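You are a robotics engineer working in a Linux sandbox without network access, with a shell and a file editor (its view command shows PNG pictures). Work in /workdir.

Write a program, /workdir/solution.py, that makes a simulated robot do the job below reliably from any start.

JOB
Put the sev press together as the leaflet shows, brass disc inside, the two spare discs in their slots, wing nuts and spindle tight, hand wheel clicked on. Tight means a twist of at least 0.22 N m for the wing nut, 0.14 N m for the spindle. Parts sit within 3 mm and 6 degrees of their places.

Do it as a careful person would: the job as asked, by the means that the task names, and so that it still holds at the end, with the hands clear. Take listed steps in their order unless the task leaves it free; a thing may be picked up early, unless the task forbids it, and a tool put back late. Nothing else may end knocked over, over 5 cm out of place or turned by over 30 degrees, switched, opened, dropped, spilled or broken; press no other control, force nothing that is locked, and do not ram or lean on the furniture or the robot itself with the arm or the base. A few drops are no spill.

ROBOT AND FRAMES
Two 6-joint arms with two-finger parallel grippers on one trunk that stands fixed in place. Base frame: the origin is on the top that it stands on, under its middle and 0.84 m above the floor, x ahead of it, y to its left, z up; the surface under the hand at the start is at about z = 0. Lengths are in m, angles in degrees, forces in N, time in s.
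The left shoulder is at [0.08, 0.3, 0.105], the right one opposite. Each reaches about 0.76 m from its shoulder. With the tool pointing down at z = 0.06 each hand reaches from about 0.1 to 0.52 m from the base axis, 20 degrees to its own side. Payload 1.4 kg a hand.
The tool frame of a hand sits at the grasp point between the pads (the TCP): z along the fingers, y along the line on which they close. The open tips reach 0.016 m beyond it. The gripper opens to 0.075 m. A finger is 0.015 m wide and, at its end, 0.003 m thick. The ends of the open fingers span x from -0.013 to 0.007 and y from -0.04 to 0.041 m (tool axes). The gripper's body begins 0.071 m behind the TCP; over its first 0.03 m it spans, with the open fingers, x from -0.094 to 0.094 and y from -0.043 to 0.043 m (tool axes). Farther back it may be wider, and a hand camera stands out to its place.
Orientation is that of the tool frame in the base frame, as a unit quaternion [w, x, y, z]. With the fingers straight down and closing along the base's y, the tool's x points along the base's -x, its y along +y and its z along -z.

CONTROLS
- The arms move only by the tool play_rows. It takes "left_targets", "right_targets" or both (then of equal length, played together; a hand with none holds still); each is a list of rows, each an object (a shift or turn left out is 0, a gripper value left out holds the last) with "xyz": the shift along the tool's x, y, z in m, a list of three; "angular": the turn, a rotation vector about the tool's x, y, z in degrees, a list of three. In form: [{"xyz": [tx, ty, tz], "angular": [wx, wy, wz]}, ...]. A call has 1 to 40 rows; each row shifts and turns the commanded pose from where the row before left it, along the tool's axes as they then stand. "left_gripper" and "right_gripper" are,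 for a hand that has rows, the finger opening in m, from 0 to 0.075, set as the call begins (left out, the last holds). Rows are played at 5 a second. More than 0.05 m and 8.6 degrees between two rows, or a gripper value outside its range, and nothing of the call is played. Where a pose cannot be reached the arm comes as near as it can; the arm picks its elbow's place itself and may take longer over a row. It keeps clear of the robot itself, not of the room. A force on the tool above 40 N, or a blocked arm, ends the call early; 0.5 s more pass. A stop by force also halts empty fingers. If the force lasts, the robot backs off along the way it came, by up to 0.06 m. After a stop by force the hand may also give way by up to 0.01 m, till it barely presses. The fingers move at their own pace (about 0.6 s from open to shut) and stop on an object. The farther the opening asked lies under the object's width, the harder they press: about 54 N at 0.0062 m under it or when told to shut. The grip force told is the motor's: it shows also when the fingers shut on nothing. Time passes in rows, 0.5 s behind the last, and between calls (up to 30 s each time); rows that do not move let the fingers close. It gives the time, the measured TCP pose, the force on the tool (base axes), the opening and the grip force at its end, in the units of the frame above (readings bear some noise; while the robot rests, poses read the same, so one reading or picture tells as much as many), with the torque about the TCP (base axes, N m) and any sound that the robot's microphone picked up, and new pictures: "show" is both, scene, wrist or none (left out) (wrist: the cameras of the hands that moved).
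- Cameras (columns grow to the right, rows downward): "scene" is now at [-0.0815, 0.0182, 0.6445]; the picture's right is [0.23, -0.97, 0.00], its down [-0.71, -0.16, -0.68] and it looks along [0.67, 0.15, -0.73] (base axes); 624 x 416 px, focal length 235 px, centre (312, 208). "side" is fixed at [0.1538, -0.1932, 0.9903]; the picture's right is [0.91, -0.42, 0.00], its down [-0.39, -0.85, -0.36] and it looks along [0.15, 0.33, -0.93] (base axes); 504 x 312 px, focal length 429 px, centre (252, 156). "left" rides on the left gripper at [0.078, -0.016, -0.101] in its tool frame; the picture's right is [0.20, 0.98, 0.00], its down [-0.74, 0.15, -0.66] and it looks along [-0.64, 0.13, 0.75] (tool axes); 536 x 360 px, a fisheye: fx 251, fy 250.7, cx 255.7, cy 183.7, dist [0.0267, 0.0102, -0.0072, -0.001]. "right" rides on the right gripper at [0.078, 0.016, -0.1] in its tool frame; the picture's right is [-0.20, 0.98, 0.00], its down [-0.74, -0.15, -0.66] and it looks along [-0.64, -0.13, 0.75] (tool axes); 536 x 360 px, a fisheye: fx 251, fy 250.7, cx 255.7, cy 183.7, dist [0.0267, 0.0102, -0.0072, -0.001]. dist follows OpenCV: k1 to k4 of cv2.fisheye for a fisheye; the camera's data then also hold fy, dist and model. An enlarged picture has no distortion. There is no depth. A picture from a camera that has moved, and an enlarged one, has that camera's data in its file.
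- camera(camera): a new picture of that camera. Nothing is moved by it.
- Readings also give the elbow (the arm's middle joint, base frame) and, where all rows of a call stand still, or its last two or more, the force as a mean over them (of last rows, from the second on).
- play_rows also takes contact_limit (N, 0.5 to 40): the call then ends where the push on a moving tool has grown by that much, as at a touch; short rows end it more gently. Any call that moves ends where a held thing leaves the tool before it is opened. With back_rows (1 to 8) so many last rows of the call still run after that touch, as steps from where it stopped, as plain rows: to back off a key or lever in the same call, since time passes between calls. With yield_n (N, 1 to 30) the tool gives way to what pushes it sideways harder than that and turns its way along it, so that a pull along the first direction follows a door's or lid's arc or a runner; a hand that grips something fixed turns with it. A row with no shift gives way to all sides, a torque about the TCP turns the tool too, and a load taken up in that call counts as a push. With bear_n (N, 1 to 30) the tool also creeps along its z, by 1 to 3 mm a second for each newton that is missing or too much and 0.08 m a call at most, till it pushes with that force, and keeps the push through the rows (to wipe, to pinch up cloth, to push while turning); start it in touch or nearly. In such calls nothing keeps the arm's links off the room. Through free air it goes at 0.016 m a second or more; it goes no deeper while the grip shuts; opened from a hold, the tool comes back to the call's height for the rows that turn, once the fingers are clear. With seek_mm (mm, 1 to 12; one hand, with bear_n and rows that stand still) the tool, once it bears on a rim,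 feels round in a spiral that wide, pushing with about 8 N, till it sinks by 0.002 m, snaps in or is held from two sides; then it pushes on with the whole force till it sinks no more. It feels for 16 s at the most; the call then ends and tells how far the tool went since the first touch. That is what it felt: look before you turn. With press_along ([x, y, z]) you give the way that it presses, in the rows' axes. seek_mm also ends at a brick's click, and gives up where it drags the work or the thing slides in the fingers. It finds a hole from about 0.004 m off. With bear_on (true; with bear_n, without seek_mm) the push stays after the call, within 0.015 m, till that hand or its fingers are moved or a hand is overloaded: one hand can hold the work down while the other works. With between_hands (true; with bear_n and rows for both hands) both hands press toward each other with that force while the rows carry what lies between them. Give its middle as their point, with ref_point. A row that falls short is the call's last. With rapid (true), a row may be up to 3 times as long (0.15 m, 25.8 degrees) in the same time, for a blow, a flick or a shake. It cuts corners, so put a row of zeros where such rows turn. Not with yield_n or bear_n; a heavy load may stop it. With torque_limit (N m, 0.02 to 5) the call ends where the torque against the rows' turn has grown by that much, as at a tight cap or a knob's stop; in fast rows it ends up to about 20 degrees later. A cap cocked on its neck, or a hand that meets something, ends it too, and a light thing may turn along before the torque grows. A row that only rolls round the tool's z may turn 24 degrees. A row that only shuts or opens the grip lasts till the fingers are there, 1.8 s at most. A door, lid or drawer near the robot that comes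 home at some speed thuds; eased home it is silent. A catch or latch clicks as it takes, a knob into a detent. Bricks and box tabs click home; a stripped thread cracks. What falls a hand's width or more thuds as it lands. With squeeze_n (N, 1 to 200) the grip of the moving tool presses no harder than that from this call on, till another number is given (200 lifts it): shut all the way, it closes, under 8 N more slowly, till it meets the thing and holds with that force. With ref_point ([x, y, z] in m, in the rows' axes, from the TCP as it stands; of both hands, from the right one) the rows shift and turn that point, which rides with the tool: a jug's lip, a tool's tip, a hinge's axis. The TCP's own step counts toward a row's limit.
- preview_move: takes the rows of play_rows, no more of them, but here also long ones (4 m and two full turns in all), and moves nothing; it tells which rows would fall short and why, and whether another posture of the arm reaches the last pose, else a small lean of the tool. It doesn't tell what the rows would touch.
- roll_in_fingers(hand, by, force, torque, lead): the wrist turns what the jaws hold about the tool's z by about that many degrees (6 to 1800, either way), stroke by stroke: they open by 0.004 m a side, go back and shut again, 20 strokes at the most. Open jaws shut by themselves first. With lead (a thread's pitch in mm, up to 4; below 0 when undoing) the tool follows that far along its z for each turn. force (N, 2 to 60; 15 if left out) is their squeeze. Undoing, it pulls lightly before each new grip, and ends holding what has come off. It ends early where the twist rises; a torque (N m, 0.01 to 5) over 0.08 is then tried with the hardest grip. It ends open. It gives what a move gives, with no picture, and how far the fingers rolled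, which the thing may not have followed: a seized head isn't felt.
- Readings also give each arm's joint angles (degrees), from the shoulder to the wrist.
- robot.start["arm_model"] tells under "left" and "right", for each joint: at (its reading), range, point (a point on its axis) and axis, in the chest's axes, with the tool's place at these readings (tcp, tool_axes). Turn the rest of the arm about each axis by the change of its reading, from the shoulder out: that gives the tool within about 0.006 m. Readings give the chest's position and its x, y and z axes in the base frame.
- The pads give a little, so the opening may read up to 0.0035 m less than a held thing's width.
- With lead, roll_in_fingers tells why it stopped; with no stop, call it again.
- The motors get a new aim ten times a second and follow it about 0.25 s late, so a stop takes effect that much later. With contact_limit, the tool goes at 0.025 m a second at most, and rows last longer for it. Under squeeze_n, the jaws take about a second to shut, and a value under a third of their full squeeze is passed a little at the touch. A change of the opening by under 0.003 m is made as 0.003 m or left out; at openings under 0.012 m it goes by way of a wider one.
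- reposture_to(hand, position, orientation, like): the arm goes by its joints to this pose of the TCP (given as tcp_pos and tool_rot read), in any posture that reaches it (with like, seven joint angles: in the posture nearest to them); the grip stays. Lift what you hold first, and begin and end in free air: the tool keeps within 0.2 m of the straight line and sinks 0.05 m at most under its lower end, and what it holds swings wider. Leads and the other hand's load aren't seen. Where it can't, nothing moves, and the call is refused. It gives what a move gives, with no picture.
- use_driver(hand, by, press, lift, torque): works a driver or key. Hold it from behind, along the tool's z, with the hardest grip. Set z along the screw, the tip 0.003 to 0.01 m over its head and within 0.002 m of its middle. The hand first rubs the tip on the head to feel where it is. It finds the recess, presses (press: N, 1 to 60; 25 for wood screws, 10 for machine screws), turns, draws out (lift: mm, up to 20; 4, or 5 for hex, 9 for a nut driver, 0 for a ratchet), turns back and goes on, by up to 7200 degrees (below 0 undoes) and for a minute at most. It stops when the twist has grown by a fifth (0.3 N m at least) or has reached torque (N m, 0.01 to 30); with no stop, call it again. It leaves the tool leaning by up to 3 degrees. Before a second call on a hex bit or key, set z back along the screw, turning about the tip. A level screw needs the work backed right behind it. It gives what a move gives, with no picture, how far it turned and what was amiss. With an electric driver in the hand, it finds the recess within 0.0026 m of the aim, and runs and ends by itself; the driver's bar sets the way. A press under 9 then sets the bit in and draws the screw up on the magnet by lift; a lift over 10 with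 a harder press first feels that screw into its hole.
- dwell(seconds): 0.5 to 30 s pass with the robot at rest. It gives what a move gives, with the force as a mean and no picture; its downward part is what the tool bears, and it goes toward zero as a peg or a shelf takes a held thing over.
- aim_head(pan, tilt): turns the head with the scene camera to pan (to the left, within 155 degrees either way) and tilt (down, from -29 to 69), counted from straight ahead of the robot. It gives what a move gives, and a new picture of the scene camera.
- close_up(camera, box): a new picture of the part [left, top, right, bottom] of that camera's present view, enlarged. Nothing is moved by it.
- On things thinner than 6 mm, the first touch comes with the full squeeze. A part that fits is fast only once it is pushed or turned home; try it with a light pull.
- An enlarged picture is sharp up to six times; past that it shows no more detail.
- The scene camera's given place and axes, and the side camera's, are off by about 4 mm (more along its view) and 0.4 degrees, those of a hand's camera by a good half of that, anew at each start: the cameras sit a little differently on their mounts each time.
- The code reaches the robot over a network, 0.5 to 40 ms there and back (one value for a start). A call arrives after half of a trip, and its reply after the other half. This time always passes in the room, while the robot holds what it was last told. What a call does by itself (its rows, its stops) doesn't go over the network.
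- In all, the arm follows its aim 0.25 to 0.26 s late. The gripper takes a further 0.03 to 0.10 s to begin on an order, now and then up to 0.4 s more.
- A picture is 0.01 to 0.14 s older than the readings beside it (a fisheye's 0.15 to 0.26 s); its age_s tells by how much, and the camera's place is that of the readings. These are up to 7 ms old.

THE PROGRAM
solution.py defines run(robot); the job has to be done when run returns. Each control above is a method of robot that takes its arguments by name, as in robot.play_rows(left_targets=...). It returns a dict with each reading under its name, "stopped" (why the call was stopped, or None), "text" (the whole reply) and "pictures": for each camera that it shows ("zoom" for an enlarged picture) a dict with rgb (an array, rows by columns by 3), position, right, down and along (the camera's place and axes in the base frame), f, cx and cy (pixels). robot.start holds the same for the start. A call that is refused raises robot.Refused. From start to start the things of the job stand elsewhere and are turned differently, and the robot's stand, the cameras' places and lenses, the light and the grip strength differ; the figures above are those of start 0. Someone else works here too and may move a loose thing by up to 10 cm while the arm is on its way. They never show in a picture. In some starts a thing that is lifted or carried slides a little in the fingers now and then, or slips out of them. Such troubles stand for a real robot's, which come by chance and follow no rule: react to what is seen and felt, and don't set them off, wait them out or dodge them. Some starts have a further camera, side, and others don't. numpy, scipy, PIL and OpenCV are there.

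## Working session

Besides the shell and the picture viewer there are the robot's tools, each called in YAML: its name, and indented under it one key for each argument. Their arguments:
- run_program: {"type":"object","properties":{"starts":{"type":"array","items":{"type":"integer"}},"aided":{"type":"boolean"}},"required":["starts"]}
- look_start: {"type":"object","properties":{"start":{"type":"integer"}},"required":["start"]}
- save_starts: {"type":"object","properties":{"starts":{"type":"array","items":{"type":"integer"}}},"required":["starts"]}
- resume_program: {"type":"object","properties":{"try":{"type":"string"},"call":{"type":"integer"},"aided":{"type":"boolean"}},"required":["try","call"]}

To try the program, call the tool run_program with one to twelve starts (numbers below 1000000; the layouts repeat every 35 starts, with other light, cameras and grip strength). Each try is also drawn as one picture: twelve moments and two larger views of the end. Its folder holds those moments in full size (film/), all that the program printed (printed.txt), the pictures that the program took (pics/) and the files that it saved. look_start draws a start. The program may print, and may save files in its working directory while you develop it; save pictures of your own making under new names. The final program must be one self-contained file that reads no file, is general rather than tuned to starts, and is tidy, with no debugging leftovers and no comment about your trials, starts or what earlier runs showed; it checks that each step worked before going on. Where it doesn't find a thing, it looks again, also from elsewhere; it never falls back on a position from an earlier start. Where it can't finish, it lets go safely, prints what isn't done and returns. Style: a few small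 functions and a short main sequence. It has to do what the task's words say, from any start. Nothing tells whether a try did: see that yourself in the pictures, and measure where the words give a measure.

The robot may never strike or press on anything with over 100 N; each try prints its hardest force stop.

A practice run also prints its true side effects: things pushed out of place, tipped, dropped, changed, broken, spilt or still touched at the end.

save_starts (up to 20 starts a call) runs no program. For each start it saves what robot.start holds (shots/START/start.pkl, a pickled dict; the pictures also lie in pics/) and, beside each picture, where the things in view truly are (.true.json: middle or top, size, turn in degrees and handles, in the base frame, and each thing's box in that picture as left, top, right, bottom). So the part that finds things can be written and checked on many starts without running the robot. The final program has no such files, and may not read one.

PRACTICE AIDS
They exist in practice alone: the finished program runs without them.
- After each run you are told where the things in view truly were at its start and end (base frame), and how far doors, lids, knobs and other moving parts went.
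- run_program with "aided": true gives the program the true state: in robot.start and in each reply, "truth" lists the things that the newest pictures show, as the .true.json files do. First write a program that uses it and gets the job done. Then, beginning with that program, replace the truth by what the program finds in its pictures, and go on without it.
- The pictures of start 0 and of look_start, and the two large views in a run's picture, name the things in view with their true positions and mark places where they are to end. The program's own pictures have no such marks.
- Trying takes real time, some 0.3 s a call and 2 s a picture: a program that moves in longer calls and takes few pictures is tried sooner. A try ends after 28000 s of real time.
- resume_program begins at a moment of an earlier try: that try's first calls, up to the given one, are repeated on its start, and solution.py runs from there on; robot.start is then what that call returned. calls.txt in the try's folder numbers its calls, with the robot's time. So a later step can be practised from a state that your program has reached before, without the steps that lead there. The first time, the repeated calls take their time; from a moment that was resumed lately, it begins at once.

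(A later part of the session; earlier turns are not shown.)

View /workdir/tmp/a.png

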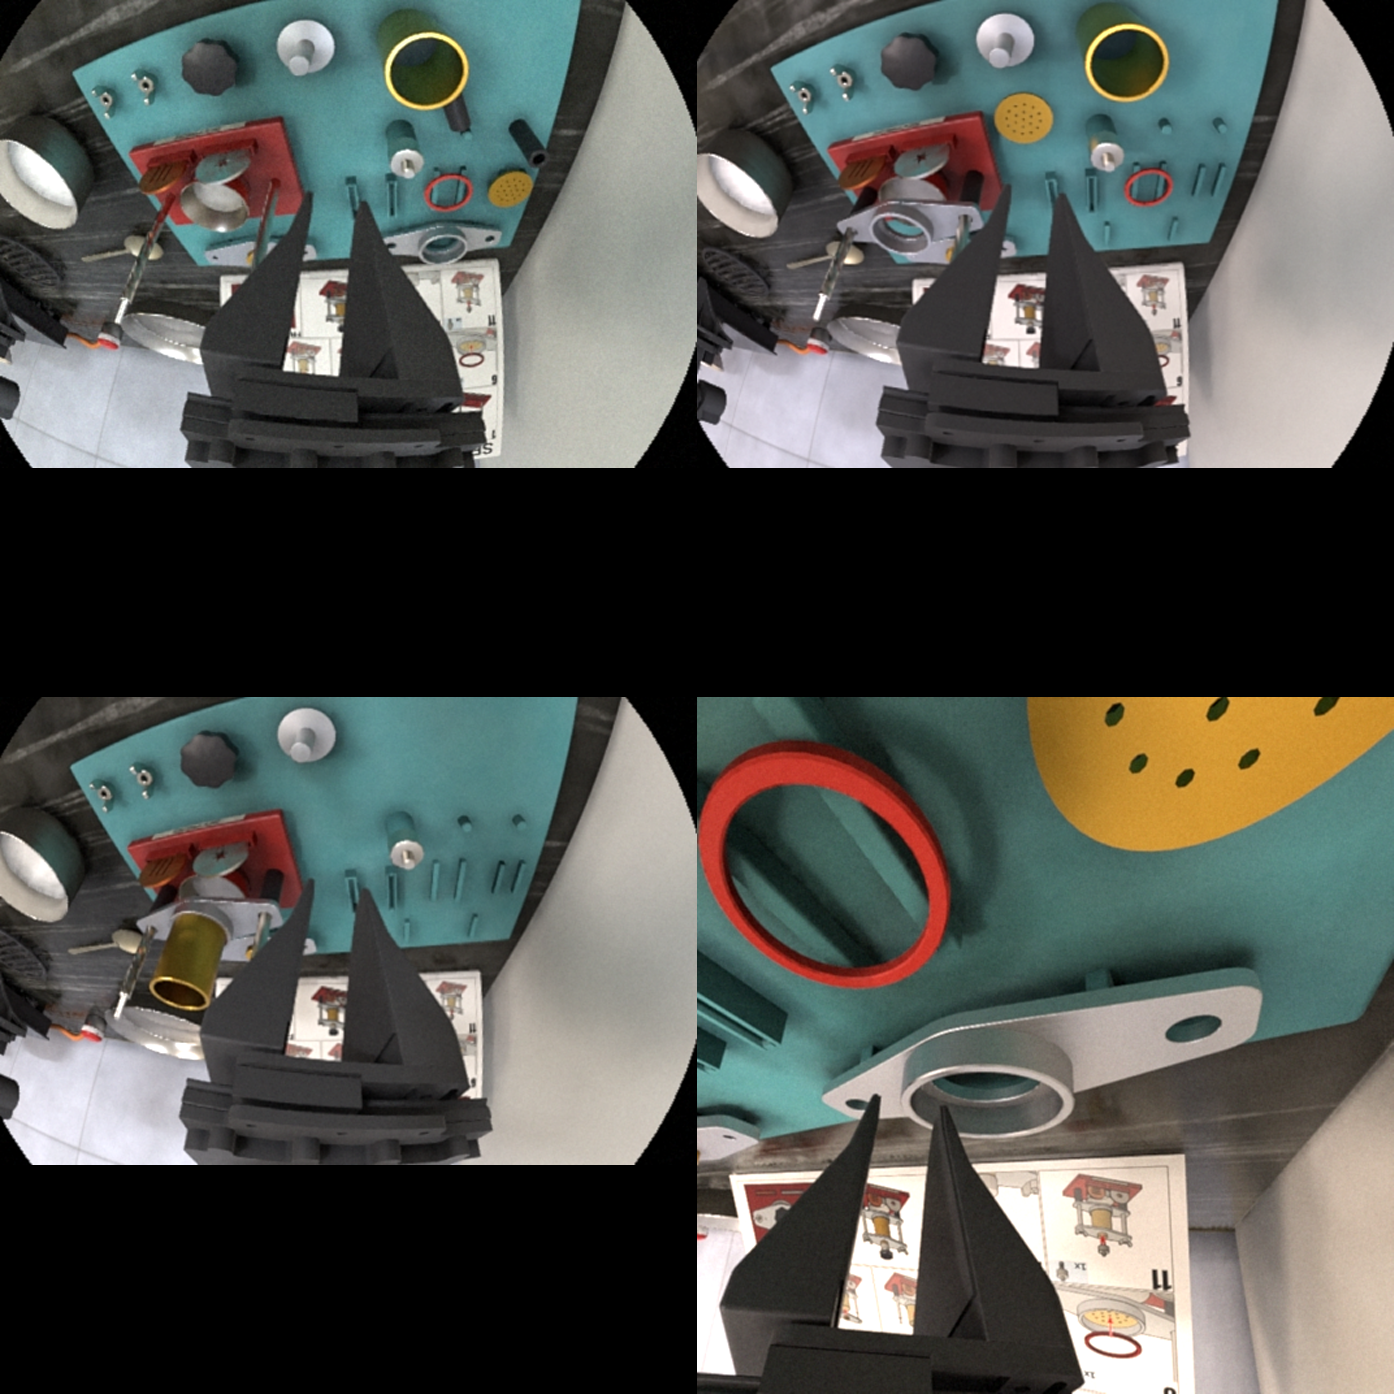

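```bash
cd /workdir && wc -l core.py hand.py skills.py dbg.py
```

```text
  480 core.py
  307 hand.py
  415 skills.py
   68 dbg.py
 1270 total
```

```bash
cd /workdir && cat core.py
```

```text
"""Puts the sev press together with the left arm, guided by its hand camera.

Lengths are in mm and angles in degrees. Every part has a model of its edges.
One Kalman filter fits these models to the pictures; it tracks the parts
together with the errors of the joint readings and of the camera's mount.
"""
from contextlib import suppress
from copy import deepcopy
from itertools import product

import cv2
import numpy as np
from numpy.linalg import inv, norm
from scipy.spatial import ConvexHull


class Trouble(Exception):
    """A step did not work."""


class Slip(Trouble):
    """The fingers have lost their part."""


# ---------------------------------------------------------------- geometry

def frame(xyz=(0, 0, 0), turn=(0, 0, 0)):
    pose = np.eye(4)
    pose[:3, :3] = cv2.Rodrigues(np.radians(np.array(turn, float)))[0]
    pose[:3, 3] = xyz
    return pose


def turn_of(pose):
    rot = pose[:3, :3]
    axis = np.array([rot[2, 1] - rot[1, 2], rot[0, 2] - rot[2, 0], rot[1, 0] - rot[0, 1]])
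    return np.degrees(np.arctan2(norm(axis), np.trace(rot) - 1)) * axis / (norm(axis) + 1e-15)


def yaw_of(pose):
    return np.degrees(np.arctan2(pose[1, 0], pose[0, 0]))


def spin(yaw):
    return frame(turn=(0, 0, yaw))


def raised(pose, height):
    return frame((0, 0, height)) @ pose


def apply(pose, points):
    return np.asarray(points) @ pose[:3, :3].T + pose[:3, 3]


def adjoint(pose):
    """Maps a small motion in a pose's own axes to a motion of the room."""
    rot = pose[:3, :3]
    return np.block([[rot, np.radians(np.cross(pose[:3, 3], rot.T).T)], [np.zeros((3, 3)), rot]])


def between(start, goal, step, angle=8.0):
    """Evenly spaced poses after start, up to goal."""
    shift, turn = goal[:3, 3] - start[:3, 3], turn_of(inv(start) @ goal)
    count = int(max(1, np.ceil(norm(shift) / step), np.ceil(norm(turn) / angle)))
    return [frame(shift * k / count) @ start @ frame(turn=turn * k / count) for k in range(1, count + 1)]


def circle(radius, x=0, y=0, corners=32):
    angles = np.arange(corners) * 2 * np.pi / corners
    return np.c_[x + radius * np.cos(angles), y + radius * np.sin(angles)]


def rect(x0, x1, y0, y1):
    return np.array([[x1, y1], [x0, y1], [x0, y0], [x1, y0]], float)


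def at_height(outline, z):
    return np.c_[outline, np.full(len(outline), z)]


def planes_of(points):
    return np.unique(ConvexHull(points).equations.round(6), axis=0)


class Solid:
    """A convex prism with holes. Edges: t top, b bottom, s sides, h rims of holes."""

    def __init__(self, outline, z0, z1, holes=(), top=None, pose=np.eye(4), edges='tbsh'):
        self.low = apply(pose, at_height(outline, z0))
        self.high = apply(pose, at_height(outline if top is None else top, z1))
        self.corners = np.r_[self.low, self.high]
        self.centre = self.corners.mean(0)
        self.radius = norm(self.corners - self.centre, axis=1).max()
        self.planes = planes_of(self.corners)
        taper = 1 if top is None else norm(outline) / norm(top)
        self.holes = [planes_of(apply(pose, np.r_[at_height(h * taper, z0 - 1), at_height(h, z1 + 1)])) for h in holes]
        rims = [apply(pose, at_height(h, z1)) for h in holes]
        self.loops = [self.high] * ('t' in edges) + [self.low] * ('b' in edges) + rims * ('h' in edges)
        self.sides = 's' in edges

    def segments(self, eye):
        found = [np.stack([loop, np.roll(loop, -1, 0)], 1) for loop in self.loops]
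        normal = np.cross(np.roll(self.low, -1, 0) - self.low, self.high - self.low)
        normal /= norm(normal, axis=1)[:, None]
        facing = ((eye - self.low) * normal).sum(1) > 0
        shown = (facing != np.roll(facing, 1)) | ((normal * np.roll(normal, 1, 0)).sum(1) < 0.5)
        return np.concatenate(found + [np.stack([self.low, self.high], 1)[shown & self.sides]])

    def hides(self, points, eye):
        length = norm(eye - points, axis=1)
        ray = (eye - points) / length[:, None]
        near = norm(np.cross(ray, self.centre - eye), axis=1) < self.radius

        def crossing(planes):
            slope = ray[near] @ planes[:, :3].T
            slope[np.abs(slope) < 1e-9] = 1e-9
            t = -(points[near] @ planes[:, :3].T + planes[:, 3]) / slope
            return np.where(slope < 0, t, 0).max(1).clip(0), np.minimum(np.where(slope > 0, t, 1e9).min(1), length[near])

        enter, leave = crossing(self.planes)
        depth = leave - enter
        for a, b in map(crossing, self.holes):
            depth = depth - (np.minimum(leave, b) - np.maximum(enter, a)).clip(0)
        near[near] = depth > 0.3
        return near


class Wire:
    """A line of edges that hides nothing."""

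    def __init__(self, points):
        self.corners = np.array(points, float)

    def segments(self, eye):
        return np.stack([self.corners[:-1], self.corners[1:]], 1)

    def hides(self, points, eye):
        return np.zeros(len(points), bool)


# ------------------------------------------------------- shapes of the kit

def tube(radius, z0, z1, bore=0, y=0, corners=32, **options):
    return Solid(circle(radius, 0, y, corners), z0, z1, [circle(bore, 0, y)] if bore else [], **options)


def lozenge(half_width, half_end):
    points = np.concatenate([circle(12, s * (half_width - 12), 0, 24) for s in (1, -1)]
                            + [circle(5, s * (half_end - 5), t * 71, 16) for s in (1, -1) for t in (1, -1)])
    return points[ConvexHull(points).vertices]


def gripper_shape(width):
    cuts = [(14.5, -5, 2.5), (-1, -18, 5), (-13, -29, 7.2), (-48, -58, 22), (-62, -75, 28)]
    solids = [Solid(rect(-94, 6, -43, 43), -92, -68, edges=''), Solid(circle(31, -44, 0, 12), -200, -92, edges='')]
    for side in (1, -1):
        layers = [rect(far, 7.3, *sorted([side * width / 2, side * (width / 2 + thick)])) for _, far, thick in cuts]
        solids += [Solid(layers[k + 1], cuts[k + 1][0], cuts[k][0], top=layers[k], edges='') for k in range(4)]
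        solids.append(Solid(rect(-94, 22, *sorted([side * width / 2, side * (width / 2 + 28)])), -72, -62, edges=''))
    return solids


def finger_outline(width):
    line = np.array([(-46.13, 1.93, -31.82), (-18.29, 0, -0.87), (-4.72, 0, 15.03), (6.95, -0.28, 14.19),
                     (6.99, 2.52, 14.1), (7.35, 7.11, -12.99), (7.1, 20.78, -45.02)])
    return [Wire((line + (0, width / 2, 0)) * (1, side, 1)) for side in (1, -1)]


POST_Y = 62
UPRIGHT = frame(turn=(90, 0, 0))
WING = np.array([(6, 1.1), (10.8, 2.6), (17.2, 11.3), (17.2, 16.1), (16.1, 19.8), (9.7, 19.8), (6, 10.8)])
SHAPES = {
    'mat': [Solid(rect(-165, 154.4, -109.8, 337.2), 0, 6.3, edges='t')],
    'base': [Solid(rect(-65.2, 49.2, -84.8, 84.8), 10.4, 20.1, edges='tb'), tube(33.75, 22, 24, 31.75, edges='tbh')]
    + [tube(5.47, 22, 154.1, y=y, edges='ts') for y in (POST_Y, -POST_Y)]
    + [tube(2.93, 154.1, 175.6, y=y, edges='ts') for y in (POST_Y, -POST_Y)]
    + [Solid(rect(-54.1, -43.9, y - 26.2, y + 26.2), 22, 34.8, [rect(-51.9, -46.1, y - 24.2, y + 24.2)])
       for y in (32, -32)],
    'bowl': [Solid(circle(30.1), 2.2, 26.3, [circle(35.2)], top=circle(36.05), edges='tbs'), tube(28.85, 0, 3.1, edges='t')],
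    'disc': [tube(25.5, -1.5, 1.5, pose=raised(UPRIGHT, 25.5))],
    'spacer': [tube(9.88, 0.9, 50, 6.15)],
    'cradle': [Solid(lozenge(31.1, 14.2), 0.2, 5.6, [circle(20.1), circle(6.3, 0, POST_Y), circle(6.3, 0, -POST_Y)]),
               tube(29.76, 5.6, 18.5, 26.4)],
    'brass disc': [tube(25.42, 0, 3)],
    'ring': [tube(25.5, 0.7, 3.9, 21.4)],
    'barrel': [tube(25.48, 0, 69, 22.2)],
    'piston': [tube(20.95, 1.2, 14.1), tube(7.02, 14.1, 53.9)],
    'bridge': [Solid(lozenge(27.85, 13.9), 0, 7.5, [circle(3.8, 0, POST_Y), circle(3.8, 0, -POST_Y)]),
               tube(12.65, 7.5, 17.5, 6.7)],
    'nut': [tube(7.28, 0, 10.8, 3.7)] + [Solid(WING, -1.6, 1.6, pose=spin(a) @ UPRIGHT) for a in (0, 180)],
    'spindle': [tube(6, 0, 29.3, edges=''), tube(13.84, 29.3, 47.3, corners=12), tube(4.9, 47.3, 59.5)],
    'wheel': [Solid(circle(1, corners=48) * (22.5 + 1.1 * np.cos(np.arange(48) * np.pi / 3))[:, None], 9.5, 21.2,
                    edges='ts'), tube(10, 0, 9.5, edges='')],
}


# ---------------------------------------------------------------- pictures

class Picture:
    def __init__(self, data):
        self.data, self.focal = data, data['f']
        rgb = data['rgb'].astype(np.float32)
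        self.image = cv2.GaussianBlur(rgb * (100 / rgb.mean()), (0, 0), 0.7)
        self.size = np.array(rgb.shape[1::-1])
        u, _, vt = np.linalg.svd(np.array([data['right'], data['down'], data['along']]).T)
        self.pose = frame(np.array(data['position']) * 1000)
        self.pose[:3, :3] = u @ vt

    def project(self, points):
        """Pixels of points that are given in the camera's axes."""
        data, flat, depth = self.data, points[..., :2], points[..., 2]
        if data.get('model') == 'fisheye':
            radius = norm(flat, axis=-1) + 1e-9
            angle = np.arctan2(radius, depth)
            scale = angle * np.polyval([*data['dist'][::-1], 1], angle ** 2) / radius
        else:
            scale = 1 / np.maximum(depth, 1)
        return flat * scale[..., None] * (self.focal, data.get('fy', self.focal)) + (data['cx'], data['cy'])

    def shows(self, points):
        pixels = self.project(points)
        inside = ((pixels > 4) & (pixels < self.size - 5)).all(-1)
        return inside & (points[..., 2] > 0.5 * norm(points, axis=-1))

    def normals(self, points, tangents):
        along = self.project(points + 0.1 * tangents) - self.project(points)
        return np.c_[-along[:, 1], along[:, 0]] / (norm(along, axis=1)[:, None] + 1e-12)

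    def nearest_edges(self, pixels, normals, reach):
        """How far along each normal an edge lies, and how clear that edge is (0 to 1)."""
        steps = np.arange(-int(2 * reach) - 3, int(2 * reach) + 4)
        line = pixels[:, None] + steps[:, None] * normals[:, None] - 0.5
        aside = normals[:, None, ::-1] * (-1.5, 1.5)
        profile = sum(cv2.remap(self.image, (line + k * aside).astype(np.float32), None, cv2.INTER_LINEAR,
                                borderMode=cv2.BORDER_REPLICATE) for k in (-1, 0, 1)) / 3
        slope = norm(profile[:, 2:] - profile[:, :-2], axis=2) / 2
        a, b, c, steps = slope[:, :-2], slope[:, 1:-1], slope[:, 2:], steps[2:-2]
        merit = np.where((b >= a) & (b > c), np.sqrt(b), 0) * np.exp(-0.5 * (steps / reach) ** 2)
        best = np.arange(len(pixels)), merit.argmax(1)
        a, b, c = a[best], b[best], c[best]
        offset = steps[best[1]] + np.clip(0.5 * (a - c) / np.minimum(a - 2 * b + c, -1e-6), -0.5, 0.5)
        return offset, np.clip((b - 2) / 8, 0, 1) * (merit[best] > 0)

    def agreement(self, placings, normals):
        """For each placing of a model's edge points: how well the picture's edges run with them."""
        if 'grain' not in vars(self):
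            soft = cv2.GaussianBlur(self.image, (0, 0), 1.2)
            slope = (cv2.Sobel(soft, -1, 1, 0) + 1j * cv2.Sobel(soft, -1, 0, 1)) / 8
            self.grain = np.pad((slope ** 2).sum(2) / ((np.abs(slope) ** 2).sum(2) + 10), 1)
        pixels = (self.project(placings) + 1).clip(0, self.size + 1).astype(int)
        return (self.grain[pixels[..., 1], pixels[..., 0]] * (normals @ (1, -1j)) ** 2).real.mean(-1)


def edge_points(picture, shape, pose, gap=4):
    """Points and tangents, in the shape's axes, of its edges as seen with it at pose in the camera's axes."""
    ends = np.concatenate([solid.segments(inv(pose)[:3, 3]) for solid in shape])
    run = ends[:, 1] - ends[:, 0]
    length = norm(run, axis=1)
    share = length * picture.focal / norm(apply(pose, ends.mean(1)), axis=1) / gap
    total = np.r_[0, np.cumsum(share)]
    marks = np.arange(0.5, total[-1])
    k = np.searchsorted(total, marks) - 1
    points = ends[k, 0] + ((marks - total[k]) / share[k])[:, None] * run[k]
    shown = picture.shows(apply(pose, points))
    return points[shown], (run[k] / length[k, None])[shown]


def unhidden(points, bodies):
    """Which points (camera's axes) none of the bodies hides."""
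    free = np.ones(len(points), bool)
    for shape, pose in bodies:
        local, eye = apply(inv(pose), points), inv(pose)[:3, 3]
        for solid in shape:
            free &= ~solid.hides(local, eye)
    return free


# --------------------------------------------------------------------- arm

JOINT_STIFFNESS = np.radians([80, 80, 80, 10, 10, 10]) * 1000


class Kinematics:
    def __init__(self, start):
        model, joints = start['arm_model']['left'], [0, 1, 3, 4, 5, 6]
        chest = np.array(start['chest position'])
        self.home, self.range = np.array(model['at'])[joints], np.array(model['range'])[joints]
        self.points = (np.array(model['point'])[joints] + chest) * 1000
        self.axes = np.array([axis / norm(axis) for axis in np.array(model['axis'])[joints]])
        u, _, vt = np.linalg.svd(np.array(model['tool_axes']).T)
        self.tool = frame((np.array(model['tcp']) + chest) * 1000)
        self.tool[:3, :3] = u @ vt

    def forward(self, angles):
        """The tool's pose, the room motion per degree of each joint, and the joints' places."""
        pose, points, axes = np.eye(4), [], []
        for point, axis, angle in zip(self.points, self.axes, angles - self.home):
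            points.append(apply(pose, point))
            axes.append(pose[:3, :3] @ axis)
            joint = frame(turn=axis * angle)
            joint[:3, 3] = point - joint[:3, :3] @ point
            pose = pose @ joint
        return pose @ self.tool, np.c_[np.radians(np.cross(points, axes)), axes].T, np.array(points)

    def motors(self, angles):
        """The middles of the elbow and of the two motors that stand out at the wrist."""
        _, motions, points = self.forward(angles)
        return np.array([points[2], points[3], points[4] + 40 * motions[3:, 4]])

    def pressing(self, angles, point, force):
        """The aim at which the soft arm, stopped at these angles, presses straight down on a point."""
        motions = self.forward(angles)[1]
        lever = np.degrees(motions[2]) + np.cross(motions[3:].T, point)[:, 2]
        return self.forward(angles - force * lever / JOINT_STIFFNESS)[0]

    def inverse(self, goal, angles=None):
        """Joint angles for a pose, or None."""
        angles = self.home if angles is None else angles
        for _ in range(40):
            pose, motions, _ = self.forward(angles)
            miss = inv(pose) @ goal
            miss = np.r_[miss[:3, 3], turn_of(miss)]
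            if np.abs(miss).max() < 1e-3:
                return angles
            step = np.linalg.lstsq(inv(adjoint(pose)) @ motions, miss, rcond=1e-4)[0]
            angles = angles + step * min(1, 20 / np.abs(step).max())
        return None


def read_pose(reply):
    w, *axis = reply['left_tool_rot']
    turn = np.degrees(2 * np.arctan2(norm(axis), w)) * np.array(axis) / norm(axis)
    return frame(np.array(reply['left_tcp_pos']) * 1000, turn)


# ------------------------------------------------------------------- scene

class Scene:
    """Poses of everything, each in the axes of its parent, with their joint uncertainty."""

    def __init__(self, kinematics, names):
        self.kinematics = kinematics
        self.slots = {name: slice(6 * k, 6 * k + 6) for k, name in enumerate(['joints', 'tool', 'camera', 'fingers', *names])}
        self.cov = 1e-4 * np.eye(6 * len(self.slots))
        self.shape, self.parent, self.local, self.wall = {}, {}, {}, None
        self.angles, self.offsets = kinematics.home, np.zeros(6)
        self.doubt('joints', (0.7, 1, 1.5, 2.5, 2.5, 2.5))
        self.put('tool', 'joints', np.eye(4), (0.3,) * 6)
        self.put('fingers', 'tool', np.eye(4), (0.01,) * 6)

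    def doubt(self, name, sigma, axes=np.eye(4)):
        """Adds to the uncertainty of one entry, along axes that ride with it."""
        spread = adjoint(axes) * sigma
        self.cov[self.slots[name], self.slots[name]] += spread @ spread.T

    def put(self, name, parent, local, sigma, axes=np.eye(4)):
        self.parent[name], self.local[name] = parent, local
        self.cov[self.slots[name]], self.cov[:, self.slots[name]] = 0, 0
        self.doubt(name, sigma, axes)

    def chain(self, name):
        """A pose in the room, and how it moves with each entry of the state."""
        if name in (None, 'joints'):
            pose, moves = np.eye(4), np.zeros((6, len(self.cov)))
            if name:
                pose, moves[:, :6], _ = self.kinematics.forward(self.angles + self.offsets)
            return pose, moves
        pose, moves = self.chain(self.parent[name])
        pose = pose @ self.local[name]
        moves[:, self.slots[name]] = adjoint(pose)
        return pose, moves

    def pose(self, name):
        return self.chain(name)[0]

    def shift(self, step):
        self.offsets = self.offsets + step[:6]
        for name in self.local:
            self.local[name] = self.local[name] @ frame(*step[self.slots[name]].reshape(2, 3))

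    def visible_edges(self, picture, names, gap=4):
        """Per body: the points and tangents of the edges that should show."""
        view = inv(self.pose('camera'))
        poses = {name: view @ self.pose(name) for name in self.shape}
        found = {name: edge_points(picture, self.shape[name], poses[name], gap) for name in names}
        points = np.concatenate([apply(poses[name], found[name][0]) for name in names])
        free = unhidden(points, [(self.shape[name], poses[name]) for name in self.shape])
        free = np.split(free, np.cumsum([len(found[name][0]) for name in names]))
        return {name: (found[name][0][ok], found[name][1][ok]) for name, ok in zip(names, free) if ok.sum() > 5}

    def measure(self, picture, edges, reach):
        """Per body: the misses of its edge points, their clarity, spread and dependence on the state."""
        camera, camera_moves = self.chain('camera')
        for name, (points, tangents) in edges.items():
            pose, moves = self.chain(name)
            relative = inv(camera) @ pose
            seen = apply(relative, points)
            pixels, normals = picture.project(seen), picture.normals(seen, tangents @ relative[:3, :3].T)
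            miss, clear = picture.nearest_edges(pixels, normals, reach)
            slope = np.stack([((picture.project(seen + e) - pixels) * normals).sum(1) for e in np.eye(3) / 100], 1) * 100
            rows = np.c_[slope, np.radians(np.cross(seen, slope))]
            spread = np.hypot(0.6, 0.15 * norm(slope, axis=1))
            yield name, miss, clear, spread, rows @ adjoint(inv(camera)) @ (moves - camera_moves)

    def update(self, pictures, names, reaches):
        """Fits the bodies' edges to pictures from one viewpoint, the enlarged ones in the last four rounds.

        Returns how well each body fits (0 to 1).
        """
        prior, total, edges = inv(self.cov), np.zeros(len(self.cov)), []
        for left, reach in enumerate(reaches, -len(reaches)):
            if left % 4 == 0 or not edges:
                edges = [self.visible_edges(picture, names) for picture in (pictures if left >= -4 else pictures[:1])]
            found = [(*body, reach * np.sqrt(picture.focal / 250)) for picture, seen in zip(pictures, edges)
                     for body in self.measure(picture, seen, reach * np.sqrt(picture.focal / 250))]
            if not found:
                return {}
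            owner, width = (np.concatenate([[body[k]] * len(body[1]) for body in found]) for k in (0, 5))
            miss, clear, spread, rows = (np.concatenate([body[k] for body in found]) for k in (1, 2, 3, 4))
            step = np.zeros(len(total))
            for narrow in (1, 0.6, 0.4, 0.4):
                weight = clear / (1 + ((miss - rows @ step) / (narrow * width)) ** 2) ** 2 / (6 * spread ** 2)
                information = (rows.T * weight) @ rows + prior
                step = np.linalg.solve(information, (rows.T * weight) @ miss - prior @ total)
            self.shift(step)
            total += step
        self.cov = inv(information)
        self.cov = (self.cov + self.cov.T) / 2
        fits = clear * np.exp(-0.5 * ((miss - rows @ step) / (1.3 * spread)) ** 2)
        return {str(name): fits[owner == name].mean() for name in set(owner)}

    def hunt(self, picture, name, axes):
        """Looks for a held part that has slid along x and z or swung about y of the axes of its grip."""
        pose = inv(self.pose('camera')) @ self.pose(name) @ axes
        shifts, swings = np.mgrid[-9:9:25j, :1, -9:9:25j].reshape(3, -1).T, np.linspace(-18, 18, 25)
        for points, tangents in self.visible_edges(picture, [name]).values():
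            points = apply(inv(axes), points)
            normals = picture.normals(apply(pose, points), tangents @ (pose @ inv(axes))[:3, :3].T)
            scores = np.array([picture.agreement(apply(pose @ frame(turn=(0, swing, 0)), points)
                                                 + (shifts @ pose[:3, :3].T)[:, None], normals) for swing in swings])
            scores -= 0.005 * (norm(shifts, axis=1) + np.abs(swings)[:, None] / 2)
            i, j = np.unravel_index(scores.argmax(), scores.shape)
            if scores[i, j] > max(scores[12, len(shifts) // 2] + 0.2, 0.4):
                moved = axes @ frame(shifts[j], (0, swings[i], 0)) @ inv(axes)
                self.put(name, 'tool', self.local[name] @ moved, (1.5, 0.3, 1.5, 1, 3, 1), axes)

    def aim_camera(self, picture, names, span):
        """Finds the camera's direction roughly, within span degrees."""
        camera, moves = self.chain('camera')
        edges = [(inv(camera) @ self.pose(name), *seen) for name, seen in self.visible_edges(picture, names, 8).items()]
        points = np.concatenate([apply(pose, points) for pose, points, _ in edges])
        normals = picture.normals(points, np.concatenate([tangents @ pose[:3, :3].T for pose, _, tangents in edges]))
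        steps = np.arange(-span, span + 0.1, 0.7)
        turns = np.stack(np.meshgrid(steps, steps, steps[::2]), -1).reshape(-1, 3)
        scores = [picture.agreement(points - np.cross(np.radians(some)[:, None], points), normals)
                  for some in np.array_split(turns, 20)]
        rows = camera[:3, :3].T @ moves[3:]
        gain = self.cov @ rows.T @ inv(rows @ self.cov @ rows.T + 0.5 * np.eye(3))
        self.shift(gain @ turns[np.concatenate(scores).argmax()])


def search(picture, camera, shape, centre, span, yaws=(0,), step=2.0):
    """Fits of an upright shape within span of a pose, as (score, pose): one for each tile, the best first."""
    count = np.ceil(span / step / 20 - 0.5)
    tiles, grid = np.arange(-count, count + 1) * 20 * step, np.mgrid[-10:11, -10:11, :1].reshape(3, -1).T * step
    best = {}
    for x, y, yaw in product(tiles, tiles, yaws):
        pose = frame((x, y, 0)) @ centre @ spin(yaw)
        seen = inv(camera) @ pose
        points, tangents = edge_points(picture, shape, seen, 3)
        free = np.flatnonzero(unhidden(apply(seen, points), [(shape, seen)]))
        if len(free) > 12:
            free = free[::1 + len(free) // 150]
            points = apply(seen, points[free])
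            normals = picture.normals(points, tangents[free] @ seen[:3, :3].T)
            scores = picture.agreement(points + (grid @ camera[:3, :3])[:, None], normals)
            if scores.max() > best.get((x, y), (-1,))[0]:
                best[x, y] = scores.max(), frame(grid[scores.argmax()]) @ pose
    return sorted(best.values(), key=lambda found: -found[0])
```

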